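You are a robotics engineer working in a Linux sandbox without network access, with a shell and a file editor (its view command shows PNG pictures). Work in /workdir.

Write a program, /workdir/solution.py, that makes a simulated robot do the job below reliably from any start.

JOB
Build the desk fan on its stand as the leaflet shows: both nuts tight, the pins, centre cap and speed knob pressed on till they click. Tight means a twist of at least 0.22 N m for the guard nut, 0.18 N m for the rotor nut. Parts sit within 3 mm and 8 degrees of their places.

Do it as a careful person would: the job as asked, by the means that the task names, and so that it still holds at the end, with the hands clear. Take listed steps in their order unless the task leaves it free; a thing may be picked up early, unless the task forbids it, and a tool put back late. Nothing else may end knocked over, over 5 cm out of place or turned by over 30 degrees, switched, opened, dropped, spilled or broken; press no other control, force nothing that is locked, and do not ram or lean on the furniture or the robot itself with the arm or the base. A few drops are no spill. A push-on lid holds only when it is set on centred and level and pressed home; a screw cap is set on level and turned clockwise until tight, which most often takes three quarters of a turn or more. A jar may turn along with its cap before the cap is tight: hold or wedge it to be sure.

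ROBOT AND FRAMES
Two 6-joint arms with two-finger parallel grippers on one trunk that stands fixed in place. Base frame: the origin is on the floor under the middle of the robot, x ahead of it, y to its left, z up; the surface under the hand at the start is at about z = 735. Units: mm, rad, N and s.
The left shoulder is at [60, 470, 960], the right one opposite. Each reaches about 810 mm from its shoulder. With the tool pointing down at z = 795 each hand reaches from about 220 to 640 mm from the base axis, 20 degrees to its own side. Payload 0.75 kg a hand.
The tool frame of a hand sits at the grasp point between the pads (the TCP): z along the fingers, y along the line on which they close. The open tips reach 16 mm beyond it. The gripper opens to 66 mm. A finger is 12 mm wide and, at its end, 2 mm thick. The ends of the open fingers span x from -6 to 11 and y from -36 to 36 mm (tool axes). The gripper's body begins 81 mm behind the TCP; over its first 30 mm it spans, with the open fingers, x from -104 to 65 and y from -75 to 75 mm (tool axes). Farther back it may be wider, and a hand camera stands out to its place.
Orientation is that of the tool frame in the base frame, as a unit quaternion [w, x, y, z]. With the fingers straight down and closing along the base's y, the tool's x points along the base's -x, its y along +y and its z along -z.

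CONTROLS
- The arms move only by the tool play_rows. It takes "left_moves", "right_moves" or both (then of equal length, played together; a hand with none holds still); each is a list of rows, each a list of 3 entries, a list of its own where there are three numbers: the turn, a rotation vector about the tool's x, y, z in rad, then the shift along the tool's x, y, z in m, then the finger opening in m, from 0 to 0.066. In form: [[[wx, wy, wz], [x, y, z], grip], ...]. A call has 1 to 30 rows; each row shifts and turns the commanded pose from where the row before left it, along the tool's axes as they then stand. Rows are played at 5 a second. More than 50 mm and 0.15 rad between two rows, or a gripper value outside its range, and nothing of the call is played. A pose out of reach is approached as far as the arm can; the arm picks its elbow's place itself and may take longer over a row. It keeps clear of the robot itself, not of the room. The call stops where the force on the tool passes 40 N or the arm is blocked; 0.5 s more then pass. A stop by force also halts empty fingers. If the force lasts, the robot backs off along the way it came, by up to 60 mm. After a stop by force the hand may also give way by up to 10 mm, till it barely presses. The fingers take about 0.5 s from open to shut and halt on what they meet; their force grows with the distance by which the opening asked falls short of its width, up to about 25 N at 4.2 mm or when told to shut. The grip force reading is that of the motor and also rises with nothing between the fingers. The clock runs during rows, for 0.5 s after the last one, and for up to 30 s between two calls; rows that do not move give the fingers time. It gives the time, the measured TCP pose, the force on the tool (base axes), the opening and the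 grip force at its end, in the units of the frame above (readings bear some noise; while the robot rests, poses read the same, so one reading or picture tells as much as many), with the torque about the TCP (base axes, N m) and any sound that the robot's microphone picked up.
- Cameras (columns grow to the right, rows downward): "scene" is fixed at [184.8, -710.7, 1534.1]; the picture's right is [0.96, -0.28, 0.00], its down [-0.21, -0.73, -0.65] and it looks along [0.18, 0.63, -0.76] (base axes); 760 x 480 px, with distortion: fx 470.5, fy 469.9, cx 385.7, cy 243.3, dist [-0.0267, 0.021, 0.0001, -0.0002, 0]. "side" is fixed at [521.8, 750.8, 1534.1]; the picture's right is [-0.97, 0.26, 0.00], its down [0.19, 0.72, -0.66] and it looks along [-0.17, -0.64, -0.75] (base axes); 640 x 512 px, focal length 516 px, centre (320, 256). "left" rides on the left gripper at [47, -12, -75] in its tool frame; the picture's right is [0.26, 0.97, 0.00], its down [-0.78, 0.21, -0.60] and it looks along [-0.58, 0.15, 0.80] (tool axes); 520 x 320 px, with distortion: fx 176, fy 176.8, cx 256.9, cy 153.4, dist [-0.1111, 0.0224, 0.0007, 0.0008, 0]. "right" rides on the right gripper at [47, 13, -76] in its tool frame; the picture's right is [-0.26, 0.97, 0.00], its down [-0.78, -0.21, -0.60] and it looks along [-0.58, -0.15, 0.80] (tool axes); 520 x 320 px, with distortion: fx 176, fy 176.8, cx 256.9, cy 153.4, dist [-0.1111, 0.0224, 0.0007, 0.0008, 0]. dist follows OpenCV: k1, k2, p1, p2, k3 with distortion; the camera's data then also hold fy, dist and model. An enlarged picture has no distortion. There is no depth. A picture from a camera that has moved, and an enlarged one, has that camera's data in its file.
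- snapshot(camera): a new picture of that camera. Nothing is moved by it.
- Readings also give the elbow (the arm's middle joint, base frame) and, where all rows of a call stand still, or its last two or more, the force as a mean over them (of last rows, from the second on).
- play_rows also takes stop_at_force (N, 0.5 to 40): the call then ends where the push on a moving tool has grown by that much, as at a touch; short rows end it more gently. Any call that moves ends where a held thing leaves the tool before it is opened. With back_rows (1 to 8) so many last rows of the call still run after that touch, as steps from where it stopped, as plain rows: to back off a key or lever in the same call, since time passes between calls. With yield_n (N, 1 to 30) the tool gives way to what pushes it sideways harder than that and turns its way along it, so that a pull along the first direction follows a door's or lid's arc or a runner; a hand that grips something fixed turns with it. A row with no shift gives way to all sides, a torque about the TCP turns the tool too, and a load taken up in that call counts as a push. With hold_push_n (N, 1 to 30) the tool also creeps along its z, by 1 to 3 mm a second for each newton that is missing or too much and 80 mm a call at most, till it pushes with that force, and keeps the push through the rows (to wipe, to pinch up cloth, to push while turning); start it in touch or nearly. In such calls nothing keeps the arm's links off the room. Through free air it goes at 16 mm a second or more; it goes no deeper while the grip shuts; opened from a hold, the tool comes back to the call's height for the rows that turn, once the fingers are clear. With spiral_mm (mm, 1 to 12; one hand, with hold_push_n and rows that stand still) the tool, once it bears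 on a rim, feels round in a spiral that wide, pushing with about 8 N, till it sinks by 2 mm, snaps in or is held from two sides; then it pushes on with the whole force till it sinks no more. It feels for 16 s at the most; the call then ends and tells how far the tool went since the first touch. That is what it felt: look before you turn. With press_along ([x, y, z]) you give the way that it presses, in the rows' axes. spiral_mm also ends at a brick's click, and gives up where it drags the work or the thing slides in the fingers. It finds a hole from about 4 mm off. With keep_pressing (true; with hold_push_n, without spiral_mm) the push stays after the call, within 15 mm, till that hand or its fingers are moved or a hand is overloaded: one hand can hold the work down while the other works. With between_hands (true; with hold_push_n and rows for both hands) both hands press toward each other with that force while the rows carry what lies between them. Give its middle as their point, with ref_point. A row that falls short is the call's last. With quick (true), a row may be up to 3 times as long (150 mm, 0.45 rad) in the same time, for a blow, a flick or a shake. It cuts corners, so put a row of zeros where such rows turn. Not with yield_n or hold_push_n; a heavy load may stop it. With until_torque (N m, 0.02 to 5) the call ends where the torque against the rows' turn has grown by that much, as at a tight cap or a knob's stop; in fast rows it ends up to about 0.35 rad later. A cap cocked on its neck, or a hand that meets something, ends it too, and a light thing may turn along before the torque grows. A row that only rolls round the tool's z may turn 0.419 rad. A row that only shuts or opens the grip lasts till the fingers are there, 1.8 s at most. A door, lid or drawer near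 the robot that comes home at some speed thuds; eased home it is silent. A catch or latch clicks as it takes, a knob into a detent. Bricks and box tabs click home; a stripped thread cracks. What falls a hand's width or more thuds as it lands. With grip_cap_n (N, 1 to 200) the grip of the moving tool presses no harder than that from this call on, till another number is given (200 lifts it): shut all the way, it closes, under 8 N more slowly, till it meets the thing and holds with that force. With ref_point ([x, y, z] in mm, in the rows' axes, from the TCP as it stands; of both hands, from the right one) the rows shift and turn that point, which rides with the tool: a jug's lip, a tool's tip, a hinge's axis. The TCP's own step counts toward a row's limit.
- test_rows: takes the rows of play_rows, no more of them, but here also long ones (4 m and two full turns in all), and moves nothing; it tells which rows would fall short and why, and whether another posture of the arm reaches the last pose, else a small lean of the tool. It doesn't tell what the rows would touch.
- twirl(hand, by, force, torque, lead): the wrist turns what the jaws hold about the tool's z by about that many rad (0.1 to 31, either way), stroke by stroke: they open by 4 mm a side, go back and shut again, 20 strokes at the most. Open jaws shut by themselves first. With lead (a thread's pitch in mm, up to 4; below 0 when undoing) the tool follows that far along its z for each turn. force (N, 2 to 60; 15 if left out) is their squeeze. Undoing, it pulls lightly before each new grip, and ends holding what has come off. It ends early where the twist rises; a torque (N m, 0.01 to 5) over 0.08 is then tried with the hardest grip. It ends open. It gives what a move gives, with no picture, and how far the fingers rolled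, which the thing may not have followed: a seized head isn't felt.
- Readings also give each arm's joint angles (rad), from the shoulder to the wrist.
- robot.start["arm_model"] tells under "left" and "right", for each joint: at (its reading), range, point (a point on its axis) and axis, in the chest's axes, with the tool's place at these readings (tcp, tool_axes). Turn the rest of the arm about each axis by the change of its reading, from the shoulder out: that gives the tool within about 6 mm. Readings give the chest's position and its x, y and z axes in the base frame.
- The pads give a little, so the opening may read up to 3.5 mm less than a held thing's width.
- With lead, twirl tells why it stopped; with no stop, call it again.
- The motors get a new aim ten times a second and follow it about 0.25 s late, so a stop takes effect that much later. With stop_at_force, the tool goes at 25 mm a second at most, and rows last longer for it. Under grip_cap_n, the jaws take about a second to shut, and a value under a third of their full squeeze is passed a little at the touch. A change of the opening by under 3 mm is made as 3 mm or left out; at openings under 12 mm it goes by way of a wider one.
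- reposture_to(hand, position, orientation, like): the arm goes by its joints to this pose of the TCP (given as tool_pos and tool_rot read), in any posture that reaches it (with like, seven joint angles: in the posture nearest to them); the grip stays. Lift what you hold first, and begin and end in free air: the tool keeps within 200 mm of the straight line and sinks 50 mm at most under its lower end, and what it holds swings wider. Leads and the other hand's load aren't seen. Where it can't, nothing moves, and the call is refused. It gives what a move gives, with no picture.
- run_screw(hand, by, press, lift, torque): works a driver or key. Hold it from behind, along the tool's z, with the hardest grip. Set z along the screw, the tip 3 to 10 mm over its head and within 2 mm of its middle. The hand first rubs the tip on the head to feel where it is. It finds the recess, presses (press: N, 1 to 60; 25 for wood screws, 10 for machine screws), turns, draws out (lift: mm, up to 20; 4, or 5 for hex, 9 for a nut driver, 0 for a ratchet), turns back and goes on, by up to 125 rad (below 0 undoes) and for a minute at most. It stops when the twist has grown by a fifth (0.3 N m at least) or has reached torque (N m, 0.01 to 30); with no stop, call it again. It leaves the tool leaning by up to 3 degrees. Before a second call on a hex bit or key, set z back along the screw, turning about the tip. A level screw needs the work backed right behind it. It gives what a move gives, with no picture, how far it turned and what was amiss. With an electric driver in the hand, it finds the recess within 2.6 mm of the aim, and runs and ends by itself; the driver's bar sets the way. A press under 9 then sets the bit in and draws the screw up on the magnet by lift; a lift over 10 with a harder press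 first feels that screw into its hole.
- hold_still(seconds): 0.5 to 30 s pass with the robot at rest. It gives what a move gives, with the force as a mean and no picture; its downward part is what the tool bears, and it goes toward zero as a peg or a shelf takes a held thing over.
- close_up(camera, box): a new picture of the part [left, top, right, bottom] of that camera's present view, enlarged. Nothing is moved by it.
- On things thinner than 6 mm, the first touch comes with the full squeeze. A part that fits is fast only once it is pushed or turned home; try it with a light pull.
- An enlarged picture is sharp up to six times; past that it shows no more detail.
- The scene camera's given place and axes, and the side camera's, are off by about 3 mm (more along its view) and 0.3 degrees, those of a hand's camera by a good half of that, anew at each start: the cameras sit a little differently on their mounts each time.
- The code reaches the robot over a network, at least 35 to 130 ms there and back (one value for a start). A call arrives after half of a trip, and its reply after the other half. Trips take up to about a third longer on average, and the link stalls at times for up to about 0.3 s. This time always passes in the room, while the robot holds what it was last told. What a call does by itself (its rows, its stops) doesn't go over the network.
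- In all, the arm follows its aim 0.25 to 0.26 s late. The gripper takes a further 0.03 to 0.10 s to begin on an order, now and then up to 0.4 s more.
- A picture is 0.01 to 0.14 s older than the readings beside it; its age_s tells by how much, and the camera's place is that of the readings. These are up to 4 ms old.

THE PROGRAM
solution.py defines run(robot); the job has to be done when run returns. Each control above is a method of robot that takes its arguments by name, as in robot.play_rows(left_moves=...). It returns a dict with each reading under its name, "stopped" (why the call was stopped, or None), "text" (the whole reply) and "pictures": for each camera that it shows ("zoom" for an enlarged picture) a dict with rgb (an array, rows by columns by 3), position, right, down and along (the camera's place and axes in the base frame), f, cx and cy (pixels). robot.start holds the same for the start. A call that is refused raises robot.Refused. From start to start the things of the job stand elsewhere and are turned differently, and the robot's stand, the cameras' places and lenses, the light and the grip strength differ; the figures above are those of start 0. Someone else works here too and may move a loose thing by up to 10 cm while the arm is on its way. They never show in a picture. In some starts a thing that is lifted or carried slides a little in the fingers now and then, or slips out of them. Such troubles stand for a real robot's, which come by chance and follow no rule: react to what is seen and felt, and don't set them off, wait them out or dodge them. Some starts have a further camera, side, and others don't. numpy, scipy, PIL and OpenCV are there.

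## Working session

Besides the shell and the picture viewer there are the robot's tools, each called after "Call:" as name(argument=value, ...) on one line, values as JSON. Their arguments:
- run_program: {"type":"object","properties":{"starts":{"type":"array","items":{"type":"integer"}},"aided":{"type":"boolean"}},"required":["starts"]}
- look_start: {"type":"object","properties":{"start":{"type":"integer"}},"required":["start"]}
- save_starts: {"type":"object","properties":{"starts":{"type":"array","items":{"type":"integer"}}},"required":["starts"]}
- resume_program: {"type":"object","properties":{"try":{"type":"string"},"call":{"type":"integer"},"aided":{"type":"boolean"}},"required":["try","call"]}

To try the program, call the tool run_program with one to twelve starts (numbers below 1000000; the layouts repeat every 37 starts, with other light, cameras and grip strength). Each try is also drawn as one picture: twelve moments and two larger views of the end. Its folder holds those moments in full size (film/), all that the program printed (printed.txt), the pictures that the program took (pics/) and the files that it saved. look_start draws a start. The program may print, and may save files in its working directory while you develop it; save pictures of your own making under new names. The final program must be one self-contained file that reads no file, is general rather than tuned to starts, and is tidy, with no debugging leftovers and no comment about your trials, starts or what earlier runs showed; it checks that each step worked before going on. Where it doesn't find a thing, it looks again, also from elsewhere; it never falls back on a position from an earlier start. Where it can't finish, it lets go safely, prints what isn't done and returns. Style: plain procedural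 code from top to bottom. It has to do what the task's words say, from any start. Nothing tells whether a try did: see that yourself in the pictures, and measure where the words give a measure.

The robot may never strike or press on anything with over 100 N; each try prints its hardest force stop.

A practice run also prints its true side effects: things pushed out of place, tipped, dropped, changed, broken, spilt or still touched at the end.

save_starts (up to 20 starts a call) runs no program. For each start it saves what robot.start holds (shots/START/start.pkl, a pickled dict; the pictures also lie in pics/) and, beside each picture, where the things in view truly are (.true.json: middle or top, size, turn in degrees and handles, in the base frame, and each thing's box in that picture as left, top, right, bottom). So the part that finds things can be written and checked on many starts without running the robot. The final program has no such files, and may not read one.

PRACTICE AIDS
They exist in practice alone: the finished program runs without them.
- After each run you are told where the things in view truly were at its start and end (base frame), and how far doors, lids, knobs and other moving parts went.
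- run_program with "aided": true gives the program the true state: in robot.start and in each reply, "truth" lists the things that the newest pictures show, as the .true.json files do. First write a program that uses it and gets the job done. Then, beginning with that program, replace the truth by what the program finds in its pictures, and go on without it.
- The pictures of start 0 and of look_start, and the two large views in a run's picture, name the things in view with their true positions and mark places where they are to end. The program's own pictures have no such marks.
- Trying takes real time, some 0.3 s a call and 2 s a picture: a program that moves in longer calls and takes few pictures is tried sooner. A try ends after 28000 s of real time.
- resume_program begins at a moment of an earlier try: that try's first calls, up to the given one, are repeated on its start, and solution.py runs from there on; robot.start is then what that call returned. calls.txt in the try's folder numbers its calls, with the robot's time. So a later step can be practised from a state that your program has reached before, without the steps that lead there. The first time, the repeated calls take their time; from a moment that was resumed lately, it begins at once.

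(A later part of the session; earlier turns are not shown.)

```bash
cd /workdir; sed -n 621,1180p solution.py
```

```text
    return [rotvec(step).tolist(), (step[:3, 3] / 1000).tolist(), float(np.clip(opening, 0, 66)) / 1000]


def finger_corners(opening, side):
    sections = ((16, -1.2, 8.4, -0.2, 2), (-20, -13.4, 15.8, 2.9, 16), (-42, -27, 26, 4.5, 24), (-81, -27, 26, 5, 24))
    return np.array([(x, side * (opening / 2 + y), z) for z, x0, x1, y0, y1 in sections
                     for x in (x0, x1) for y in (y0, y1)])


def finger_shape(opening):
    """The fingers as their own camera sees them: two solids, and the outline of their tips."""
    shape = new_shape()
    for side in (-1, 1):
        planes = np.unique(ConvexHull(finger_corners(opening, side)).equations.round(6), axis=0)
        shape["blocks"].append(planes * [1, 1, 1, -1])
        line = np.array([(15.76, 15.7, -20), (8.38, 0.22, 16.16), (-1.13, -0.3, 14.73), (-15.07, 3.44, -25)])
        line = (line + (0, opening / 2, 0)) * (1, side, 1)
        add_edges(shape, line[:-1], line[1:])
    return shape


# ---------------------------------------------------------------- where everything is: one Kalman filter
# Each node has a pose in its parent's frame (None is the room). A hand hangs on its arm's six unknown joint
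# offsets, a hand camera and a held part on the hand, and a mounted part on the stand.

SLACK = spread(0.8, 0.2)  # what the joint offsets leave unexplained
SLACK_FADES = 0.7  # rad of joint travel


def add_node(name, parent, pose, cov, **more):
    NODES[name] = {"parent": parent, "pose": pose, "slot": slice(len(JOB.cov), len(JOB.cov) + 6), **more}
    JOB.cov = block_diag(JOB.cov, cov)


def put_node(name, parent, pose, cov):
    """Forgets what was known of the node and begins anew."""
    node = NODES[name]
    node.update(parent=parent, pose=pose)
    JOB.cov[node["slot"]], JOB.cov[:, node["slot"]] = 0, 0
    JOB.cov[node["slot"], node["slot"]] = cov


def located(name):
    """A node's pose in the room, and how the filter's state nudges it."""
    if name is None:
        return np.eye(4), np.zeros((6, len(JOB.cov)))
    node = NODES[name]
    outer, A = located(node["parent"])
    if "hand" in node:
        q = ARMS[node["hand"]]["q"] + node["pose"]
        A[:, node["slot"]] = jacobian(node["hand"], q)
        return tool_at(node["hand"], q), A
    X = outer @ node["pose"]
    A = lever(X[:3, 3] - outer[:3, 3]) @ A
    A[:, node["slot"]] += block_diag(outer[:3, :3], outer[:3, :3])
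    return X, A


def where(name):
    return located(name)[0]


def relative(name, other):
    """A node's pose in the room, and how the state nudges it against the other node."""
    (X, A), (Y, B) = located(name), located(other)
    return X, A - lever(X[:3, 3] - Y[:3, 3]) @ B


def learn(A, info, pull):
    """Takes in a measurement of the nudge A @ state, given as its information and information times value."""
    gain = JOB.cov @ A.T @ np.linalg.inv(np.eye(6) + info @ A @ JOB.cov @ A.T)
    step = gain @ pull
    JOB.cov = JOB.cov - gain @ info @ A @ JOB.cov
    JOB.cov = (JOB.cov + JOB.cov.T) / 2
    for node in NODES.values():
        part = step[node["slot"]]
        node["pose"] = node["pose"] + part if "hand" in node else nudged(node["pose"], part)


def pin_down(name, other, pose, cov):
    """Takes in that a node stands at pose in the other's frame, within cov in that frame's axes."""
    (X, A), Y = relative(name, other), where(other)
    info = np.linalg.inv(turned(cov, Y[:3, :3]))
    learn(A, info, info @ gap(X, Y @ pose))


def hang(name, parent):
    """From now on the node rides with this parent."""
    (X, A), Y, slot = relative(name, parent), where(parent), NODES[name]["slot"]
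    F = np.eye(len(JOB.cov))
    F[slot] = block_diag(Y[:3, :3].T, Y[:3, :3].T) @ A
    JOB.cov = F @ JOB.cov @ F.T
    NODES[name].update(parent=parent, pose=inv(Y) @ X)


def loosen(name, cov):
    """The node may have moved by cov, in its parent's axes."""
    JOB.cov[NODES[name]["slot"], NODES[name]["slot"]] += cov


def take_readings(reply):
    JOB.clicks += any(line.startswith("heard") and "snap" in line for line in reply["text"].split("\n"))
    for hand, arm in ARMS.items():
        q, rough = joints_for(hand, read_pose(reply, hand)), read_joints(reply, hand)
        q = q if abs(q - rough).max() < 0.05 else rough
        keep, node = np.exp(-norm((q - arm["q"]) * [1, 1, 1, 1, 1, 0.5]) / SLACK_FADES), NODES[hand]
        node["pose"] = nudged(np.eye(4), keep * gap(np.eye(4), node["pose"]))
        JOB.cov[node["slot"]] *= keep
        JOB.cov[:, node["slot"]] *= keep
        loosen(hand, (1 - keep ** 2) * SLACK)
        twist = read_pose(reply, hand)[:3, 2] @ reply[hand + "_torque"]
        arm.update(q=q, width=reply[hand + "_grip_width"], twist=twist)


def begin(robot):
    JOB.robot = robot
    for hand in HANDS:
        T = read_pose(robot.start, hand)
        q = joints_for(hand, T)
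        ARMS[hand] = {"q": q, "aim": q + SAG, "side": np.zeros(6), "opening": 66.0}
        at_tips = jacobian(hand, joints_for(hand, pointing((400, 150 * SIDE[hand], JOB.table + 100))))[:3] / 6
        offsets = np.linalg.inv(np.diag((np.array([2, 2, 2.5, 3, 3, 3]) * DEG) ** -2) + at_tips.T @ at_tips)
        add_node(hand + " arm", None, np.zeros(6), offsets, hand=hand)
        add_node(hand, hand + " arm", np.eye(4), SLACK)
    for name, picture in robot.start["pictures"].items():
        CAMERAS[name] = view_of(picture)
        if name in HANDS:
            mount = inv(read_pose(robot.start, name)) @ CAMERAS[name]["pose"]
            add_node(name + " camera", name, mount, spread(1.8, 0.2))
        else:
            add_node(name + " camera", None, CAMERAS[name]["pose"], spread(4, 0.3))
    take_readings(robot.start)


# ---------------------------------------------------------------- moving an arm

# the joints that a small correction may move together
JOINT_SETS = ([0, 1, 2, 3, 4, 5], [0, 2, 3, 4, 5], [0, 1, 3, 4, 5], [0, 3, 4, 5], [0, 2, 5], [2, 4], [0, 5])


def joints_to(hand, T, slack=0.0):
    """What the joints will read when the tool truly stands at T; NaN where they pass their limits by over slack."""
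    q = joints_for(hand, T @ inv(NODES[hand]["pose"])) - NODES[hand + " arm"]["pose"]
    return np.where(((q > LOWEST - slack) & (q < HIGHEST + slack)).all(-1, keepdims=True), q, np.nan)


def true_tool(hand, q):
    return tool_at(hand, q + NODES[hand + " arm"]["pose"]) @ NODES[hand]["pose"]


def between(A, B, step=10.0):
    """Poses on the straight way from A to B, without A."""
    way = gap(A, B)
    n = int(np.ceil(max(norm(way[:3]) / step, norm(way[3:]) * 250 / step, 1e-6)))
    return [nudged(A, way * k / n) for k in range(1, n + 1)]


def send(hand, aims, opening=None, **options):
    """Plays joint aims, split into rows that are short enough."""
    arm, rows = ARMS[hand], []
    arm["opening"] = arm["opening"] if opening is None else opening
    for aim in aims:
        for n in itertools.count(1):
            poses = [tool_at(hand, arm["aim"] + (aim - arm["aim"]) * k / n) for k in range(n + 1)]
            piece = [row_between(A, B, arm["opening"]) for A, B in zip(poses, poses[1:])]
            if all(norm(turn) < 0.145 and norm(shift) < 0.045 for turn, shift, _ in piece):
                break
        rows, arm["aim"] = rows + piece, aim
    for k in range(0, len(rows), 30):
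        reply = JOB.robot.play_rows(**{hand + "_moves": rows[k:k + 30]}, **options)
        take_readings(reply)
        if reply["stopped"]:
            arm["aim"] = arm["q"]
            break
    return reply


def rebase(hand, known=False):
    """In free air the aim lies within the joints' play, on a side that may be known; all beyond is drift."""
    arm, play = ARMS[hand], play_at(ARMS[hand]["q"])
    arm["side"] = np.where(known, arm["side"], np.clip((arm["aim"] - arm["q"] - SAG) / play, -1, 1))
    arm["aim"] = arm["q"] + SAG + arm["side"] * play


def lead(hand, path, opening=None, rest=0):
    """Leads the joints along a path of readings, with aims that are ahead of it by their play."""
    arm, aims = ARMS[hand], []
    for last, q in zip([arm["q"]] + path, path):
        arm["side"] = arm["side"] + np.clip(abs(q - last) / 0.002, 0, 1) * (np.sign(q - last) - arm["side"])
        aims.append(q + SAG + arm["side"] * play_at(q))
    return send(hand, aims + aims[-1:] * rest, opening)


def follow(hand, path, opening=None, rest=0):
    """Moves through free air."""
    arm, start = ARMS[hand], ARMS[hand]["q"]
    reply = lead(hand, path, opening, rest)
    if reply["stopped"]:
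        raise Trouble(f"the {hand} arm was stopped: {reply['stopped']}")
    if len(path) == 1:
        arm["side"] = np.sign(arm["q"] - start)
    unlikely = np.maximum(play_at(arm["q"]) - arm["side"] * (arm["aim"] - arm["q"] - SAG), 0)
    rebase(hand, abs(arm["q"] - start) > 0.0015 + 0.25 * unlikely)
    if "out of reach" in reply["text"] and norm(gap(tool_at(hand, arm["q"]), tool_at(hand, path[-1]))[:3]) > 5:
        raise Trouble(f"the {hand} arm fell short")


def path_through(hand, poses):
    path = joints_to(hand, np.array(poses), 0.06)
    if np.isnan(path).any():
        raise Trouble(f"out of the {hand} arm's reach")
    return list(path)


def slide_to(hand, T, step=15.0, opening=None, rest=0):
    return follow(hand, path_through(hand, between(where(hand), T, step)), opening, rest)


def push_to(hand, T, step=3.0):
    """Like slide_to, but the tool may be held back on its way."""
    lead(hand, path_through(hand, between(where(hand), T, step)), rest=1)


def bear(hand, force, point=TIP, sideways=(0, 0)):
    """Makes the soft joints press this point of the tool down, and sideways, with so many N and with nothing else."""
    arm = ARMS[hand]
    J = jacobian(hand, arm["q"], apply(tool_at(hand, arm["q"]), point))[:3]
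    twist = np.r_[sideways, -force] @ J / 1000 / STIFFNESS
    arm["side"] = np.clip(2 * twist / play_at(arm["q"]), -1, 1)
    aim = arm["q"] + SAG + arm["side"] * play_at(arm["q"]) + twist
    rows = 1 + int(norm(gap(tool_at(hand, arm["aim"]), tool_at(hand, aim))[:3]) / 6)
    return send(hand, [*np.linspace(arm["aim"], aim, rows + 1)[1:], aim])


def press(hand, point, forces, sink, over=None):
    """Bears down with one force after the other, till something clicks, or the tool's point has sunk by so many mm
    or slips aside. The point may be kept over a place."""
    start = apply(where(hand), point)
    for force in forces:
        now = apply(where(hand), point)
        astray = (now - (start if over is None else over))[:2]
        if JOB.clicks or start[2] - now[2] >= sink or norm(astray) > 4:
            break
        reply = bear(hand, force, point, -1.2 * astray * (over is not None))
        if reply["stopped"] or "out of reach" in reply["text"]:
            break


def settle(hand, T, within=(0.7, 1.5, 0.8), point=(0, 0, 0)):
    """Corrects the tool until its point is at T within so many mm sideways, mm in height and degrees. Gives up where
    something holds the tool up."""
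    arm, heights = ARMS[hand], [0, 0]
    weights = 1 / np.array([within[0]] * 2 + [within[1]] + [within[2] * DEG] * 3)
    for _ in range(6):
        miss = gap(where(hand) @ frame(point), T @ frame(point))
        if norm(miss[:3]) > 20:
            raise Trouble(f"the {hand} hand is far from where it should be")
        if norm(miss[:2]) < within[0] and abs(miss[2]) < within[1] and norm(miss[3:]) < within[2] * DEG:
            return True
        heights.append(-miss[2])
        if min(heights[-3:]) > within[1] and heights[-1] > 0.7 * heights[-3]:
            break
        miss[2] *= not -within[1] < miss[2] < 0
        J = jacobian(hand, arm["q"], apply(tool_at(hand, arm["q"]), point)) * weights[:, None]
        steps, costs = np.zeros((len(JOINT_SETS), 6)), []
        for step, free in zip(steps, JOINT_SETS):
            step[free] = np.linalg.solve(J[:, free].T @ J[:, free] + np.eye(len(free)) / 0.03 ** 2,
                                         J[:, free].T @ (miss * weights))
            doubt = (0.15 * play_at(arm["q"]) * abs(np.sign(step) - arm["side"]) + 0.0004) * (step != 0)
            costs.append(norm(miss * weights - J @ step) ** 2 + norm(J * doubt) ** 2)
        follow(hand, [arm["q"] + 0.8 * steps[np.argmin(costs)]])
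    return False


def set_fingers(hand, opening, wait=2, **options):
    return send(hand, [ARMS[hand]["aim"]] * wait, opening, **options)


# ---------------------------------------------------------------- looking

def shape_of(name):
    return SHAPES[NODES[name]["kind"]]


def parts():
    return [name for name, node in NODES.items() if "kind" in node]


def mounted():
    return [name for name in parts() if NODES[name]["parent"] not in (None, *HANDS)]


def corners_of(name):
    return apply(where(name), shape_of(name)["edges"][:, :3])


def whole_view(camera):
    return dict(CAMERAS[camera], pose=where(camera + " camera"))


def zoom(camera, points, margin=0.0):
    """An enlarged picture of the points and margin mm around them, or None if they are out of view."""
    view = whole_view(camera)
    depth = apply(inv(view["pose"]), points)[:, 2]
    uv = project(view, points)[depth > 20]
    if not in_view(view, uv).any():
        return None
    pad = view["f"] * margin / depth[depth > 20].min()
    low, high = np.clip(uv.min(0) - pad, 0, view["size"]), np.clip(uv.max(0) + pad, 0, view["size"])
    half = view["size"] * np.clip(((high - low) / view["size"]).max(), 1 / 6, 1) / 2
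    middle = np.clip((low + high) / 2, half, view["size"] - half)
    box = [int(round(v)) for v in (*(middle - half), *(middle + half))]
    picture = JOB.robot.close_up(camera=camera, box=box)["pictures"]["zoom"]
    return dict(view_of(picture, view["pose"]), camera=camera)


def arm_shape(hand, q):
    """The arm's links and the gripper's body, as far as they hide things from another camera."""
    shape, body = new_shape(), new_shape()
    T, points, _ = linkage(hand, q)
    for a, b, r in ((points[0] - (0, 0, 150), points[0], 70), (points[0], points[2], 55), (points[2], points[3], 40),
                    (apply(T, (0, 0, -235)), apply(T, (0, 0, -110)), 42)):
        add_tube(shape, a, b, r)
    for x0, x1, y in ((-30, 30, 76), (-106, 65, 25)):
        add_block(body, rectangle(x0, x1, -y, y, -81), (0, 0, -60))
    return joined((shape, np.eye(4)), (body, T))


def robot_parts(camera):
    """The pairs of shape and pose with which the robot may hide things from the camera."""
    return ([(finger_shape(ARMS[hand]["width"]), where(hand)) for hand in HANDS]
            + [(arm_shape(hand, ARMS[hand]["q"] + NODES[hand + " arm"]["pose"]), np.eye(4))
               for hand in HANDS if hand != camera])


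def screen_for(name, view):
    """All else that may hide the part in this view."""
    eye, target = view["pose"][:3, 3], where(name)[:3, 3]
    placed = robot_parts(view["camera"])
    for other in parts():
        X = where(other)
        share = np.clip((X[:3, 3] - target) @ (eye - target) / norm(eye - target) ** 2, 0, 1)
        sizes = sum(norm(shape_of(n)["edges"][:, :3], axis=1).max() for n in (name, other))
        if other != name and norm(target + share * (eye - target) - X[:3, 3]) < sizes:
            placed.append((shape_of(other), X))
    return joined(*placed)


def measure(name, view, drifts=(), least=0.62, shape=None):
    """Fits the part in the view and, if it is clearly there, takes that in. Where it fits badly, the part may
    have moved by one of the drifts. Gives the fit, or None."""
    if view is None:
        return None
    view["pose"] = where(view["camera"] + " camera")
    X, A = relative(name, view["camera"] + " camera")
    distance = norm(X[:3, 3] - view["pose"][:3, 3])
    sight = unit(X[:3, 3] - view["pose"][:3, 3])
    size = np.ptp((shape or shape_of(name))["edges"][:, :3], axis=0).max()
    noise = spread(0.12, max(0.15, 20 / size))
    noise[:3, :3] += np.outer(sight, sight) * (max(0.003, 0.25 / size) * distance) ** 2
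    if NODES[name].get("kind") in ROUND:
        noise[3:, 3:] += np.outer(X[:3, 2], X[:3, 2]) * 0.1 ** 2
    screen, best = None if shape else screen_for(name, view), {"match": -1}
    for drift in (np.zeros((6, 6)), *drifts):
        cov = A @ JOB.cov @ A.T + turned(drift, where(NODES[name]["parent"])[:3, :3])
        found = fit(shape or shape_of(name), X, 1.5 * cov + noise, [view], screen)
        if best["match"] < 0 or found["match"] > best["match"] + 0.05 or best["surprise"] > 30:
            best = dict(found, drift=drift)
        if best["count"] <= 25 or best["match"] > 0.8 and best["surprise"] < 30:
            break
    NODES[name]["hidden"] = best["count"] <= 25
    good = best["match"] > least and best["count"] > 25 and best["surprise"] < 40
    if good:
        loosen(name, best["drift"])
        damp = np.linalg.inv(np.eye(6) + best["info"] @ noise)
        learn(relative(name, view["camera"] + " camera")[1], damp @ best["info"], damp @ best["pull"])
    return best if good else None


def look(camera, name, *drifts, least=0.62):
    A = relative(name, camera + " camera")[1]
    doubt = np.sqrt(np.trace((A @ JOB.cov @ A.T + sum(drifts[:1]))[:3, :3]))
    return measure(name, zoom(camera, corners_of(name), 3 + 2 * doubt), drifts, least)


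def on_top(mm, deg):
    """How a thing may drift that stays on what it rests on."""
    return spread((mm, mm, 0), (0, 0, deg))


def fixed_cameras():
    return sorted(set(CAMERAS) - set(HANDS))


def find_own_fingers(hand):
    """Where the hand's camera sits, from the outline of the open fingers."""
    shape = dict(finger_shape(ARMS[hand]["width"]), blocks=[])
    return measure(hand, zoom(hand, apply(where(hand), shape["edges"][:, :3]), 3), (), 0.6, shape)


# ---------------------------------------------------------------- finding the parts on the table

CORNER, CELL, CELLS = np.array([150, -640]), np.array([350, 272]), (2, 5)  # the table is searched cell by cell
GRID = np.moveaxis(np.indices(CELL * CELLS), 0, -1) + CORNER
# kind: how many there are; a mark (place, ring radius, colour, radius and colour of a ring around it); yaws to try
LOOKS = {"stand": (1, (0, 0, 96), 15, "dark", 31, "white", np.arange(18) * 20),
         "rear guard": (1, (0, 0, 43), 89, "white", 116, "wood", np.arange(6) * 15),
         "front guard": (1, (0, 0, 16), 89, "white", 116, "wood", np.arange(6) * 15),
         "rack": (1, (0, 0, 18), 14, "black", 72, "wood", np.arange(9) * 20),
         "cover": (1, (0, 0, 15), 21, "teal", 36, "wood", [0]),
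         "blade": (4, (40, -5, 9), 12, "teal", 30, "wood", np.arange(12) * 30),
         "cap": (1, (0, 0, 10), 14, "teal", 26, "wood", [0]),
         "hub": (1, (0, 0, 18), 22, "white", 36, "wood", np.arange(3) * 30),
         "guard nut": (1, (0, 0, 12), 21, "grey", 34, "wood", [0]),
         "rotor nut": (1, (0, 0, 18), 9, "grey", 21, "wood", np.arange(8) * 45),
         "knob": (1, (0, 0, 15), 9, "black", 20, "wood", np.arange(8) * 45),
         "spacer": (1, (0, 0, 7), 7.5, "brass", 17, "wood", np.arange(8) * 45),
         "pin": (4, (0, 0, 6), 3.5, "orange", 14, "wood", np.arange(8) * 45)}


def grown(mask, by):
    return cv2.distanceTransform(np.uint8(~mask), cv2.DIST_L2, 3) <= by * 1.001


def top_view(camera, eye, tiles):
    """The tiles as one picture that looks straight down from the eye, with a pixel for each mm of the table."""
    points = np.dstack([GRID, np.full(GRID.shape[:2], JOB.table + 8)])
    rgb, inmost = np.zeros(points.shape, np.uint8), np.zeros(GRID.shape[:2])
    for tile in tiles:
        uv = np.float32(project(tile, points))
        inside = np.minimum(uv, tile["size"] - 1 - uv).min(-1)
        rgb[inside > inmost] = np.maximum(cv2.remap(tile["rgb"], uv, None, cv2.INTER_LINEAR), 1)[inside > inmost]
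        inmost = np.maximum(inmost, inside)
    masks = colours_in(rgb)
    bare = masks["wood"] & masks["bright"]
    if camera == "scene":
        JOB.edge = CORNER[0] + np.argmax(bare.mean(1) > 0.4 * bare.mean(1).max())
    return dict(masks, filled=grown(~bare, 2), camera=camera, rgb=rgb, size=(CELL * CELLS)[::-1], dist=None,
                pose=frame(eye, np.array([[0, 1, 0], [1, 0, 0], [0, 0, -1]])), f=eye[2] - JOB.table - 8,
                centre=(eye[:2] - CORNER)[::-1])


def scan(camera):
    view, tiles = whole_view(camera), []
    eye = view["pose"][:3, 3]
    for cell in np.ndindex(CELLS):
        (x0, y0), (x1, y1) = CORNER + CELL * cell, CORNER + CELL * cell + CELL
        corners = rectangle(x0, x1, y0, y1, JOB.table + 8)
        if camera not in HANDS or norm(corners.mean(0) - eye) < 560:
            tiles.append(zoom(camera, corners, 2))
    return top_view(camera, eye, [tile for tile in tiles if tile])


def colours_in(rgb):
    """A mask for each colour, judged against the table's wood so that the light and the camera do not matter."""
    r, g, b = np.moveaxis(np.log(cv2.blur(np.float32(rgb), (3, 3)) + 6), -1, 0)
    warm = (r - g > 0.06) & (b - g < -0.15) & (g > 3.7)
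    red, blue, light = (x - np.median(np.r_[x[warm], 0]) for x in (r - g, b - g, g))
    plain = (abs(red + 0.25) < 0.13) & (blue > 0.22) & (rgb[..., 1] > 0)
    return {"wood": (abs(red) < 0.1) & (abs(blue) < 0.18) & (light > -1.1),
            "teal": (red < -0.45) & (abs(blue - 0.32) < 0.17), "brass": (blue < -0.2) & (red < 0.3),
            "orange": (red > 0.2) & (blue < 0.05) & (blue > -2.8 * red),
            "white": plain & (light > 0.22), "dark": plain & (light < 0.22),
            "grey": plain & (abs(light + 0.15) < 0.45), "black": plain & (light < -0.35), "bright": light > -0.5}


def ring_mean(mask, radius):
    n = int(radius + 3)
    kernel = np.float32(np.maximum(2 - abs(np.hypot(*np.mgrid[-n:n + 1, -n:n + 1]) - radius), 0))
    return cv2.filter2D(np.float32(mask), -1, kernel / kernel.sum(), borderType=cv2.BORDER_CONSTANT)


def lowered(kind, X):
    """X raised or lowered till a part of this kind touches the table."""
    return raised(X, JOB.table - apply(X, SHAPES[kind]["edges"][:, :3])[:, 2].min())


def restings(kind):
    """How a part may rest on the table, the usual way first. A pin lies and the others stand."""
    ups = np.array([(1, 0, 0) if kind == "pin" else (0, 0, 1), *FALLEN.get(kind, ())], float)
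    poses = [frame(R=rot(righting(up))) for up in ups]
    return [lowered(kind, X) if lean_of(X) else upright(z=JOB.table) for X in poses]


def has_fallen(kind, X):
    return lean_of(X) > lean_of(restings(kind)[0]) + 30 * DEG


def trial_poses(kind):
    """The poses from which a part is searched for, with its mark over the origin. None has fallen before the work."""
    _, mark, *_, yaws = LOOKS[kind]
    return [upright(yaw=yaw * DEG) @ moved(X, -apply(X, mark) * (1, 1, 0))
            for X in restings(kind)[:1 if JOB.ground is None else None]
            for yaw in (yaws[:1] if kind in ROUND and abs(X[2, 2]) > 0.9 else yaws)]


def marks_in(view, kind):
    """Where the kind's mark shows in the top view, the clearest first."""
    _, mark, inner, colour, outer, around, _ = LOOKS[kind]
    z = apply(restings(kind)[0], mark)[2]
    scale = view["f"] / (view["pose"][2, 3] - z)
    inside, outside = ring_mean(view[colour], inner * scale), ring_mean(view[around], outer * scale)
    score = cv2.GaussianBlur(inside * (0.4 + outside), (0, 0), 2) + GRID @ (1e-5, 1.3e-5)  # one peak to a plateau
    peaks = (score == cv2.dilate(score, np.ones((int(min(outer, 30)) | 1,) * 2))) & (inside > 0.4) & (outside > 0.22)
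    return on_level(view, np.argwhere(peaks)[np.argsort(-score[peaks]), ::-1], z)


def pose_at(view, kind, seed, screen):
    """The best fit of a part of that kind that has its mark near the seed, if about half of it shows."""
    _, mark, *_, yaws = LOOKS[kind]
    reach, turn = (28, 28, 1.5) if kind == "rack" else (5, 5, 1.5), np.ptp(yaws[:2]) / 2.5 + 0.1
    fits = []
    for X in trial_poses(kind):
        arm = X[:3, :3] @ mark
        X, cov = frame(seed - arm, X[:3, :3]), carried(spread(reach, (0.4, 0.4, turn)), -arm)
        start = search(SHAPES[kind], X, cov, [view], screen, 400)
        found = refine(SHAPES[kind], start, X, cov * 2, [view], screen, (4, 3, 2.5, 2.5))
        shown, whole = (sample(SHAPES[kind], found["pose"], view, cover, 1.5)["P"] for cover in (screen, None))
        u, v = np.round(project(view, apply(found["pose"], shown))).astype(int).T
        filled = view["filled"][v, u].sum() / max(len(u), len(whole) / 2, 1)
        fits.append(dict(found, match=found["match"] * filled ** 2 * (0.85 if has_fallen(kind, X) else 1)))
    return max(fits, key=lambda f: f["match"] * min(f["count"], 20))


def distinct(shape, fits, taken):
    """The fits, the best first, without those that fall on a better one or on a taken pair of shape and pose."""
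    kept = []
    for found in sorted(fits, key=lambda f: -f["match"]):
        others = joined(*taken, *[(shape, f["pose"]) for f in kept])
        if np.median(distances(others, apply(found["pose"], skin_of(shape)))) > 4.5:
            kept.append(found)
    return kept


def sightings(view, kind, wanted, taken):
    """Up to so many poses of parts of that kind in the top view, apart from the taken pairs of shape and pose."""
    screen, seeds = joined(*taken, *robot_parts(view["camera"])), marks_in(view, kind)
    seeds = seeds[(distances(joined(*taken), seeds) > 4) & (seeds[:, 0] > JOB.edge - 25)]
    found = []
    for seed in seeds[:wanted + 6]:
        if all(norm(place - seed) > 20 for place in JOB.mirages + [apply(f["pose"], LOOKS[kind][1]) for f in found]):
            f = pose_at(view, kind, seed, screen)
            found = distinct(SHAPES[kind], found + [f], taken) if f["match"] > 0.6 and f["count"] > 10 else found
        if sum(f["match"] > 0.8 for f in found) == wanted:
            break
    return [f["pose"] for f in found[:wanted]]


# ---------------------------------------------------------------- planning grips and ways

# kind: the width between the fingers, the height of the fingertips on the part, and the gap at each open finger
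GRIPS = {"stand": (32, 101, 8), "knob": (26, 6, 7), "rear guard": (4, 34, 8), "guard nut": (50, 7.5, 7),
         "spacer": (20, 4, 7), "hub": (52, 8, 7), "blade": (11, 18, 6), "cover": (52, 7, 7),
         "rotor nut": (28, 7.5, 7), "front guard": (44, 50.5, 8), "pin": (13, 4.2, 6), "cap": (38, 3.5, 7)}
TILTS = (0, 15, 28, 38, 47)
# on a lying pin: the fingers' turn from square across it, their roll about it, their place along it, and the width
LYING_GRIPS = ((0, 0, 7, 13), (0, -11, 7, 13), (0, 11, 7, 13), (90, 0, -1, 25), (-22, 0, 6, 16), (22, 0, 6, 16),
               (-70, 0, -1, 25), (70, 0, -1, 25))
LYING_TILTS = (-36, -28, -18, -9, 0, 9, 18, 28, 36, 45)
RELAY = 1.5  # what it costs to put a part down on its way and take it anew
```

```bash
cd /workdir; sed -n 1181,1680p solution.py
```

```text
def tips_at(p, yaw, tilt):
    """The tool's pose with the lower corner of its fingertips at the height of p."""
    return pointing(np.add(p, (0, 0, 4 * abs(np.sin(tilt)))), yaw, tilt) @ frame(-TIP)


def platform():
    shape = new_shape()
    add_block(shape, rectangle(-100, 182, -600, 600, SHOULDER["left"][2] - 228), (0, 0, 100))
    return shape


def robot_body(hand):
    """The robot's platform, the arm's own foot, and the place where the other arm is parked."""
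    shape, (x, y, z) = platform(), SHOULDER[hand]
    add_disc(shape, z - 128, z - 50, 110, x=x, y=y)
    add_disc(shape, z - 50, z + 50, 62, x=x, y=y)
    add_block(shape, rectangle(-50, 150, -y * 0.25, -y, JOB.table + 240), (0, 0, 330))
    return shape


def hand_balls(opening):
    """Balls (place and radius) that fill the hand, and points along the edges of the fingers' backs."""
    balls = [(x, side * (opening / 2 + y), z, r) for side in (-1, 1)
             for z, x0, x1, y, r in ((15, 0, 7.5, 1, 1), (9, -1.5, 8, 2.3, 2), (1, -3, 8.5, 4.3, 3),
                                     (-9, -5, 9, 6.8, 4.7), (-22, -7, 10, 10, 7), (-42, -17, 16, 14, 10),
                                     (-65, -17, 16, 14, 10))
             for x in (x0, (x0 + x1) / 2, x1)]
    for corners in (finger_corners(opening, side) for side in (-1, 1)):
        balls += [(*point, 0) for k in (1, 3) for point in np.linspace(corners[k], corners[k + 4], 10)[2:]]
    balls += [(x, y, -97, 17) for x in (-16, 16) for y in (-60, -30, 0, 30, 60)]
    balls += [(50, y, -84, 16) for y in (-12, 12)] + [(x, y, -103, 22) for x in (-84, -50) for y in (-8, 8)]
    balls += [(-88, 0, -135, 28), (-45, 0, -135, 28), (0, 0, -135, 42), (0, 0, -185, 38)]
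    return np.array(balls, float)


def distances(shape, points):
    """How far each point lies from the shape's solids."""
    t, out = shape["tubes"], np.full(len(points), 1e3)
    if len(t):
        axis, length = unit(t[:, 3:6] - t[:, :3]), norm(t[:, 3:6] - t[:, :3], axis=1)
        along = points @ axis.T - (t[:, :3] * axis).sum(1)
        square = (points ** 2).sum(1)[:, None] - 2 * points @ t[:, :3].T + (t[:, :3] ** 2).sum(1) - along ** 2
        radius = np.sqrt(np.maximum(square, 0))
        across = np.maximum(radius - t[:, 6:8].max(1), np.where(t[:, 8] > 0, t[:, 8] - radius, -1e3))
        beyond = np.maximum(-along, along - length)
        outside = np.hypot(np.maximum(across, 0), np.maximum(beyond, 0))
        out = (outside + np.minimum(np.maximum(across, beyond), 0)).min(1)
    for planes in shape["blocks"]:
        out = np.minimum(out, (points @ planes[:, :3].T - planes[:, 3]).max(1))
    return out


def standing(*left_out):
    """The pairs of shape and pose of all things in the room."""
    return [(shape_of(name), where(name)) for name in parts() if name not in left_out] + JOB.walls


def when_pressing(things):
    """The aim of a hand that presses lies well below the hand, and it too has to keep clear of the platform."""
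    return things + [(platform(), upright(z=30))]


def obstacles(hand, things):
    """What the hand must keep clear of: each thing's shape, the inverse of its pose, and its size."""
    return [(shape, inv(X), norm(shape["edges"][:, :3], axis=1).max())
            for shape, X in things + [(robot_body(hand), np.eye(4))]]


def room_around(balls, things, enough=30.0):
    """Each ball's distance to the nearest thing, as far as it is less than enough."""
    room = np.full(len(balls), enough)
    for shape, back, size in things:
        points = apply(back, balls[:, :3])
        near = norm(points, axis=1) < size + balls[:, 3] + enough
        if near.any():
            room[near] = np.minimum(room[near], distances(shape, points[near]) - balls[near, 3])
    return room


def forearm_balls(hand, q):
    _, points, _ = linkage(hand, q)
    return np.c_[np.linspace(points[3], points[2], 6), np.full(6, 40.0)]


def arm_cost(hand, T, rise):
    """How awkward it is for the arm to come down by rise mm to each tool pose; infinite where it cannot."""
    low, high = joints_to(hand, T), joints_to(hand, raised(T, rise))
    elbow = np.minimum(low[..., 2], high[..., 2])
    roll = np.maximum(abs(low), abs(high))[..., [3, 5]].max(-1)
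    cost = (12 * np.maximum(0.95 - elbow, 0) ** 2 + 4 * np.maximum(0.6 - low[..., 4], 0)
            + 20 * np.maximum(low[..., 1] - 1.1, 0) + 8 * np.maximum(roll - 2.5, 0)
            + 0.1 * abs(low[..., 5]) + 2 * np.arccos(np.clip(-T[..., 2, 2], -1, 1)) ** 2)
    return np.where(np.isnan(cost), np.inf, cost)


def crowding(hand, T, opening, things, rise):
    """How tight it is for the hand to come down by rise mm to T with its fingers so far open."""
    balls = hand_balls(opening)
    wanted = np.clip(2 + 0.12 * (15 - balls[:, 2]), 2, 14)
    balls[:, :3] = apply(T, balls[:, :3])
    swept = [balls + (0, 0, z, 0) for z in np.linspace(0, rise, 4)]
    room = room_around(np.concatenate(swept + [forearm_balls(hand, joints_to(hand, T))]), things)
    beside = room[:4 * len(balls)].reshape(4, -1).min(0)
    beside = np.minimum(beside, balls[:, 2] - balls[:, 3] - JOB.table + 2 * (balls[:, 3] < 2.5))
    share = np.r_[beside / wanted, room[4 * len(balls):] / 15]
    least = np.r_[np.where(wanted < 7, 0.2, 0.5), np.full(6, 0.5)]
    return np.inf if (share < least).any() else 3 * max(1.6 - share.min(), 0) ** 2


def grips_on(kind, X):
    """The tool poses, in the part's frame, that hold it as it stands or lies at X, and the widths that they meet."""
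    width, height, _ = GRIPS[kind]
    tilts, turns = np.array(TILTS) * DEG, np.arange(24) * PI / 12
    if has_fallen(kind, X):  # square across it
        x, y, z = apply(X, (0, 0, height))
        grips = [inv(X) @ tips_at((x, y, max(z - 4, JOB.table + 3)), turn, tilt) for turn in turns for tilt in tilts]
        grips = [(G, width) for G in grips if abs(G[2, 1]) < 0.3 and (kind in ROUND or abs(G[0, 1]) > 0.85)]
    elif lean_of(X) > 45 * DEG:
        heading, grips = np.arctan2(-X[1, 2], -X[0, 2]), []
        for (turn, roll, along, width), flip, tilt in itertools.product(LYING_GRIPS, (0, PI), LYING_TILTS):
            T = tips_at((*apply(X, (0, 0, along))[:2], JOB.table + 3), heading + turn * DEG + flip, tilt * DEG)
            grips.append((upright(yaw=roll * DEG) @ inv(X) @ T, width))
    elif kind == "blade":
        grips = [(tips_at((0, 0, height), k * PI / 2, tilt), (width, 6.4)[k % 2]) for k in range(4) for tilt in tilts]
    elif kind == "rear guard":
        grips = [(upright(yaw=turn) @ tips_at((89, 0, height), side * PI / 2, tilt), width)
                 for turn in turns[np.isin(np.arange(24) % 6, (0, 1, 5))] for side in (-1, 1) for tilt in tilts]
    else:
        centred = frame((2.5 * (kind in TIGHT), 0, 0))  # a nut's axis has to be that of the wrist
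        grips = [(tips_at((0, 0, height), turn, tilt) @ centred, width) for turn in turns for tilt in tilts]
    return np.array([T for T, _ in grips]), np.array([w for _, w in grips], float)


def is_leaning(grips):
    """Whether the hand leans from the part's axis by more than a few degrees."""
    return grips[..., 2, 2] > -np.cos(5 * DEG)


def holding_costs(poses, grips, openings, things, rise, head_start=0.0, span=np.inf):
    """The cost of each hand, pose of the part and grip. Only those are worked out that, with their head start,
    come within span of the best; the others count as infinite."""
    tools, known, things = poses[:, None] @ grips, {}, [obstacles(hand, things) for hand in HANDS]
    cost = np.array([arm_cost(hand, tools, rise) for hand in HANDS])
    for hand, T in JOB.tried:
        cost[HANDS.index(hand)] += 1.5 * (norm((tools - T)[..., :3, :] * [300, 300, 300, 1], axis=(-2, -1)) < 90)
    total, best, out = cost + head_start, np.inf, np.full(cost.shape, np.inf)
    for h, p, g in zip(*np.unravel_index(np.argsort(total, None), total.shape)):
        if total[h, p, g] >= best + span:
            break
        key = (h, openings[g], *np.round(tools[p, g, :3].ravel(), 1))
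        if key not in known:
            known[key] = crowding(HANDS[h], tools[p, g], openings[g], things[h], rise)
        out[h, p, g] = cost[h, p, g] + known[key]
        best = min(best, total[h, p, g] + known[key])
    return out


def taking_costs(name, things):
    """The grips on the part, their widths, the openings for them, and the cost of each hand and grip."""
    kind, X = NODES[name]["kind"], where(name)
    grips, widths = grips_on(kind, X)
    openings = np.minimum(widths + 2 * GRIPS[kind][2], 66)
    return grips, widths, openings, holding_costs(X[None], grips, openings, things + [(shape_of(name), X)], 35)


def easiest_grip(name, onward):
    """The best way to take the part; onward gives what else each hand and grip will cost."""
    grips, widths, openings, taking = taking_costs(name, standing(name))
    cost = taking + onward(grips)
    if cost.min() == np.inf:
        raise Trouble(f"no way to take hold of the {name}")
    h, _, g = np.unravel_index(cost.argmin(), cost.shape)
    return {"hand": HANDS[h], "grip": grips[g], "width": widths[g], "opening": openings[g]}


def easiest_approach(name, X, point, opening):
    """The hand, and its pose in the frame X on the part, with which this point of the tool is best brought there."""
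    poses = np.array([pointing((0, 0, 0), turn * PI / 12, tilt * DEG) @ frame(np.negative(point))
                      for turn in range(24) for tilt in TILTS])
    cost = holding_costs(X[None], poses, np.full(len(poses), opening), when_pressing(standing(name)), 20)
    cost += np.array([[[0.7 * is_parked(hand)]] for hand in HANDS])
    if cost.min() == np.inf:
        raise Trouble(f"no way to get at the {name}")
    h, _, g = np.unravel_index(cost.argmin(), cost.shape)
    return HANDS[h], poses[g]


def footprint(shape, X):
    """The outline of a thing on the table's map."""
    return cv2.convexHull(np.int32(apply(X, shape["edges"][:, :3])[:, 1::-1] - CORNER[::-1]))


def free_spots(name, X):
    """Poses in which the part could rest on the table the way it does at X, and what each adds to the cost."""
    free = JOB.ground.copy()
    for shape, Y in standing(name) + JOB.planned:
        cv2.fillConvexPoly(free, footprint(shape, Y), 0)
    (v, u), radius = cv2.minEnclosingCircle(footprint(shape_of(name), X))
    middle = np.r_[CORNER + (u, v), 0]
    room = cv2.distanceTransform(free, cv2.DIST_L2, 3)[::25, ::25] - radius
    places, room = np.c_[GRID[::25, ::25][room > 14], np.zeros((room > 14).sum())], room[room > 14]
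    turns = np.array([upright(yaw=k * PI / 6) @ moved(X, -middle) for k in range(12)])
    detour = 0.001 * norm((places - where(name)[:3, 3])[:, :2], axis=1) + 0.02 * np.maximum(40 - room, 0)
    return (frame(places)[:, None] @ turns).reshape(-1, 4, 4), np.repeat(detour, len(turns))


def plan(name, goals, rise, straight=False, aside=False, relay=RELAY):
    """The easiest way to take the part to one of the goals, or to a spot on the table if it is easier to go on
    from there (with aside, in any case). With straight, a grip along its axis is wanted at the goal."""
    others = standing(name)
    grips, widths, openings, taking = taking_costs(name, others)
    askew = np.arcsin(np.minimum(abs(grips[:, 2, 1]), 1))
    taking += askew + 5 * np.sin(2 * askew)
    unfit = np.where(askew > 0.1, np.inf, 2 * RELAY * (straight & is_leaning(grips)))
    putting = holding_costs(goals, grips, widths + 8, [] if aside else when_pressing(others), rise, unfit, 6) + unfit

    def best_of(total, poses, final):
        h, p, g = np.unravel_index(total.argmin(), total.shape)
        return {"cost": total.min(), "hand": HANDS[h], "grip": grips[g], "width": widths[g], "opening": openings[g],
                "goal": poses[p], "index": p, "final": final}

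    best, onward = best_of(taking + putting + (np.inf if aside else 0), goals, True), putting.min(1, keepdims=True)
    if best["cost"] <= taking.min() + onward.min() + relay:
        return best
    spots, detour = free_spots(name, NODES[name]["rest"])
    reach = np.hstack([[arm_cost(hand, some[:, None] @ grips, 35) for hand in HANDS]
                       for some in np.array_split(spots, 50)])
    for onward in (onward, onward.min(2, keepdims=True), onward.min(0, keepdims=True)):  # or any grip, or either hand
        least = (taking + reach).min((0, 2)) + (reach + onward).min((0, 2)) + detour + relay
        for k in np.argsort(least)[:400]:
            if least[k] + 0.3 >= best["cost"]:
                break
            spot = spots[k:k + 1]
            second = (holding_costs(spot, grips, openings, others + JOB.planned, 35, onward, 0) + onward).min()
            first = holding_costs(spot, grips, openings, others, 35, taking + second, 0) + taking
            best = min(best, best_of(first + second + detour[k] + relay, spot, False), key=lambda way: way["cost"])
        if best["cost"] < np.inf:
            break
    return best


def held_by(hand):
    return next((name for name in parts() if NODES[name]["parent"] == hand), None)


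def way_is_clear(hand, path, opening, things, margin):
    balls, load = hand_balls(opening), held_by(hand)
    if load:
        points = apply(NODES[load]["pose"], skin_of(shape_of(load)))
        balls = np.r_[balls, np.c_[points, np.zeros(len(points))]]
    for a, b in zip(path, path[1:]):
        swept = []
        for q in np.linspace(a, b, 2 + int(norm(b - a) / 0.04)):
            swept += [np.c_[apply(true_tool(hand, q), balls[:, :3]), balls[:, 3]], forearm_balls(hand, q)]
        swept = np.concatenate(swept)
        if min(room_around(swept, things).min(), (swept[:, 2] - swept[:, 3]).min() - JOB.table) < margin:
            return False
    return True


def skin_of(shape):
    """Some points spread over the shape."""
    edges = shape["edges"]
    total = np.cumsum(norm(edges[:, :3] - edges[:, 3:6], axis=1) + 1e-6)
    marks = np.linspace(0, total[-1], 120, endpoint=False)
    index = np.searchsorted(total, marks)
    share = ((total[index] - marks) / np.diff(total, prepend=0)[index])[:, None]
    return edges[index, :3] * share + edges[index, 3:6] * (1 - share)


def column(hand, T, rise):
    """Joint readings from T up by rise. Where the arm gets too short, the tool leans toward it or the column ends."""
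    path, toward = [], unit(np.cross((0, 0, 1), SHOULDER[hand] - T[:3, 3]))
    for z in np.linspace(0, rise, 1 + int(np.ceil(rise / 25))):
        leaning = [nudged(T, np.r_[0, 0, z, lean * DEG * toward]) for lean in range(1 + int(z / 4))]
        q = joints_to(hand, np.array(leaning), 0.06 * (z < 30))
        if not np.isnan(q).all():
            path.append(q[np.nanargmax(np.minimum(q[:, 2], 0.65))])
        elif path:
            break
    return path


def travel(hand, T, opening=None):
    """Goes up, across and down to T, as low as is clear."""
    start, things = where(hand), obstacles(hand, standing(held_by(hand)))
    widest = max(ARMS[hand]["opening"], opening or 0)
    path_through(hand, [T])
    if norm(gap(start, T) * [1, 1, 0, 60, 60, 60]) < 14:
        return slide_to(hand, T, 12, opening, rest=1)
    home = joints_to(hand, pointing((350, 290 * SIDE[hand], JOB.table + 330), -0.55 * SIDE[hand], 20 * DEG))
    for margin, via in itertools.product((14, 5), ([], [home])):
        for level in np.arange(min(start[2, 3], T[2, 3]), JOB.table + 380, 20):
            rising = [ARMS[hand]["q"]] + column(hand, start, max(level - start[2, 3], 0))[1:]
            sinking = column(hand, T, max(level - T[2, 3], 0))[::-1]
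            if way_is_clear(hand, rising[-1:] + via + sinking[:1], widest, things, margin):
                return follow(hand, rising[1:] + via + sinking, opening, rest=1)
    raise Trouble(f"no clear way for the {hand} arm")


def swung(hand, radius, heading):
    """A tool pose high over the table, so far from the shoulder and turned so far outward."""
    shoulder = upright(*SHOULDER[hand][:2], JOB.table, heading * SIDE[hand])
    return shoulder @ pointing((radius, 0, 260))


def parking(hand):
    """The arm is folded over the robot's own stand, or turned outward if it hides less of the table from there."""
    poses, eye = [swung(hand, 230, heading) for heading in (-PI / 2, PI / 4)], CAMERAS["scene"]["pose"][:3, 3]
    table = np.mgrid[230:620:30, -450:451:30, JOB.table:JOB.table + 1].reshape(3, -1).T
    inward, outward = (hidden(arm_shape(hand, joints_for(hand, T)), table, eye).mean() for T in poses)
    return poses[int(inward > outward + 0.1)]


def is_parked(hand):
    return norm(gap(where(hand), parking(hand))[:3]) < 40


def park(hand):
    if not is_parked(hand):
        travel(hand, parking(hand))


def other_hand(hand):
    return HANDS[1 - HANDS.index(hand)]


# ---------------------------------------------------------------- surveying the table

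ON_TABLE = spread((1e3, 1e3, 0.1), (0.05, 0.05, 1e3))
LARGE = ("stand", "rear guard", "front guard")
PATROL = ((400, -0.95), (380, -0.45), (260, -0.2), (470, -0.7), (470, -0.2), (330, 0.15), (300, -1.1))


def names_of(kind):
    count = LOOKS[kind][0]
    return [kind] if count == 1 else [f"{kind} {k + 1}" for k in range(count)]


def rest_on_table(name):
    """Takes in that the part rests on the table, in the way that is nearest to its pose."""
    X, kind = where(name), NODES[name]["kind"]
    spin = upright(yaw=-np.arctan2(X[2, 1], X[2, 0]) * (kind in ROUND))
    rest = max((Y @ spin for Y in restings(kind)), key=lambda Y: Y[2, :3] @ X[2, :3])
    tip = righting(X[:3, :3] @ rest[2, :3])
    loosen(name, spread(abs(rest[2, 3] - X[2, 3]), norm(tip) / DEG) * (norm(tip) > 6 * DEG))
    pose = frame((*X[:2, 3], rest[2, 3]), rot(tip) @ X[:3, :3])
    pin_down(name, None, pose, ON_TABLE if abs(rest[2, 2]) > 0.99 else spread((1e3, 1e3, 0.2), (2, 2, 1e3)))
    NODES[name]["rest"] = where(name)


def spotted(name, kind, X, camera):
    """Takes in that the camera has shown the part at X."""
    eye = where(camera + " camera")
    sight = unit(apply(inv(eye), X[:3, 3]))
    cov = spread(1.5, 5)
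    cov[:3, :3] += np.outer(sight, sight) * 20 ** 2
    if name not in NODES:
        add_node(name, None, X, cov, kind=kind)
    put_node(name, camera + " camera", inv(eye) @ X, cov)
    hang(name, None)
    rest_on_table(name)
    NODES[name]["unsure"] = kind in FALLEN and JOB.ground is not None


def search_near(camera, name, reach, least):
    """Searches round about for a thing on the table, with all that is on it. Gives whether it fits better in a new
    pose than in the old one."""
    X, (_, mark, *_, yaws), shape = where(name), LOOKS[NODES[name]["kind"]], shape_of(name)
    view = zoom(camera, corners_of(name), 3 * reach)
    if view is None:
        return False
    if name == "stand":
        shape = joined(*[(shape_of(other), inv(X) @ where(other)) for other in [name] + mounted()])
    middle, screen = apply(X, mark) * (1, 1, 0), joined(*robot_parts(camera))
    cov = spread((reach, reach, 1.5), (0.5, 0.5, np.ptp(yaws[:2]) / 2.5 + 0.1))
    fits = [refine(shape, X, X, spread(1.5, 1), [view], screen)]
    fits += [fit(shape, moved(Y, middle), cov, [view], screen) for Y in trial_poses(NODES[name]["kind"])]
    worth = np.array([(found["match"] - 0.5) * min(found["count"], 120) for found in fits])
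    best = fits[worth.argmax()]
    if best["match"] > least and best["count"] > 40 and worth.max() > 1.25 * worth[0]:
        spotted(name, NODES[name]["kind"], best["pose"], camera)
        return True
    return False


def top_views():
    """Views of the table, first from the fixed cameras and then from the hands; the arms keep out of them."""
    for hand in HANDS:
        park(hand)
    for camera in fixed_cameras():
        yield scan(camera)
    for (radius, heading), hand in itertools.product(PATROL, HANDS):
        park(other_hand(hand))
        travel(hand, swung(hand, radius, heading), 66)
        yield scan(hand)


def find(names):
    """Searches the table for these parts, from as many places as it takes. Gives those that it did not find."""
    missing = list(names)
    for view in top_views():
        for kind in LOOKS:
            wanted = [name for name in names_of(kind) if name in missing]
            taken = [(shape_of(name), where(name)) for name in parts() if name not in missing]
            for name, X in zip(wanted, sightings(view, kind, len(wanted), taken) if wanted else ()):
                spotted(name, kind, X, view["camera"])
                missing.remove(name)
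        if not missing:
            return []
    JOB.mirages = []
    return missing


def look_at_large(camera, first):
    """Looks at the stand and the guards. The stand may have been seen with its foot hidden, and so a quarter off."""
    found = [look(camera, name) for name in dict.fromkeys((first, *LARGE))]
    if first == "stand" and not (found[0] and found[0]["match"] > 0.7):
        search_near(camera, "stand", 8, 0.78)


def calibrate(hand):
    """Learns how the arm's readings err, by looking at the stand and the guards from several postures."""
    park(other_hand(hand))
    for name, turn, height in (("stand", 0.5, 220), ("stand", -0.5, 280), ("guard", 0.0, 160)):
        if name == "guard":
            name = min(LARGE[1:], key=lambda n: norm(where(n)[:3, 3] - SHOULDER[hand]))
        target = where(name)[:3, 3]
        heading = np.arctan2(*(target - SHOULDER[hand])[1::-1]) + turn
        poses = [pointing(apply(upright(*target, heading), (-back, 0, height)), heading, tilt * DEG)
                 for back, tilt in ((90, 0), (140, 10), (200, 15), (270, 25), (340, 30))]
        things = obstacles(hand, standing())
        for T in poses:
            if arm_cost(hand, T, 0) < 1.5 and crowding(hand, T, 66, things, 0) < 0.1:
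                travel(hand, T)
                look_at_large(hand, name)
                break


def ground_in(view):
    """Where the top view shows the bare table or parts on it, and where it tells nothing."""
    free = np.uint8(view["wood"])
    for name in parts():
        outline = cv2.convexHull(np.int32(project(view, corners_of(name))))
        cv2.fillConvexPoly(free, outline, 1)
        cv2.polylines(free, [outline], True, 1, 14)
    points = np.c_[GRID[2::5, 2::5].reshape(-1, 2), np.full(free.size // 25, JOB.table)]
    covered = hidden(joined(*robot_parts(view["camera"])), points, view["pose"][:3, 3]).reshape(len(free) // 5, -1)
    free = cv2.medianBlur(free, 5)
    return free, (free == 0) & (covered.repeat(5, 0).repeat(5, 1) | (view["rgb"][..., 0] == 0))


def map_ground():
    """Notes where the table is bare or has only parts on it, and the leaflet's board behind them. Further views fill
    in what the arms hide from the first one."""
    views = top_views()
    view = next(views)
    (free, unseen), sure, first = ground_in(view), np.uint8(view["wood"]), JOB.edge - CORNER[0]
    for _ in range(7):
        if unseen[first:450, 190:-270].mean() < 0.01:
            break
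        bare, covered = ground_in(next(views))
        free, unseen = free | bare & unseen, unseen & covered
    for name in parts():
        cv2.fillConvexPoly(sure, footprint(shape_of(name), where(name)), 1)
    free[:first] = 0
    bulky = cv2.morphologyEx(np.uint8((view["rgb"][..., 0] > 0) & (free == 0)), cv2.MORPH_OPEN, np.ones((25, 25)))
    bulky |= cv2.morphologyEx(bulky, cv2.MORPH_CLOSE, np.ones((1, 220))) & (1 - sure)  # where a part hides the board
    free[first + 300:] &= 1 - bulky[first + 300:]
    JOB.ground, behind = free, bulky[first + 300:, ::20]
    foot = np.where(behind.any(0) & (free[first:first + 300, ::20].mean(0) > 0.5), behind.argmax(0), np.nan)
    for k in np.flatnonzero(abs(np.diff(foot)) < 8):
        wall = new_shape()
        add_block(wall, rectangle(0, 20, -5, 25, 0), (70, 0, 290))
        JOB.walls.append((wall, upright(JOB.edge + 300 + foot[k:k + 2].min(), CORNER[1] + 20 * k, JOB.table)))


def survey():
    for hand in HANDS:
        find_own_fingers(hand)
    missing = find(LARGE)
    if missing:
        raise Trouble("could not find the " + ", ".join(missing))
    for camera in fixed_cameras():
        look_at_large(camera, "stand")
    for hand in HANDS:
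        calibrate(hand)
    find([name for kind in LOOKS for name in names_of(kind) if name not in LARGE])
    map_ground()


# ---------------------------------------------------------------- taking parts and putting them down

def look_closely(hand, name):
    """Looks at a part that is to be taken. One that fits badly where it should rest may lean on something."""
    found = look(hand, name, on_top(6, 20), least=0.58)
    if not found or found["match"] < 0.68:
        return look(hand, name, spread(6, (5, 5, 20)), least=0.75) or found
```

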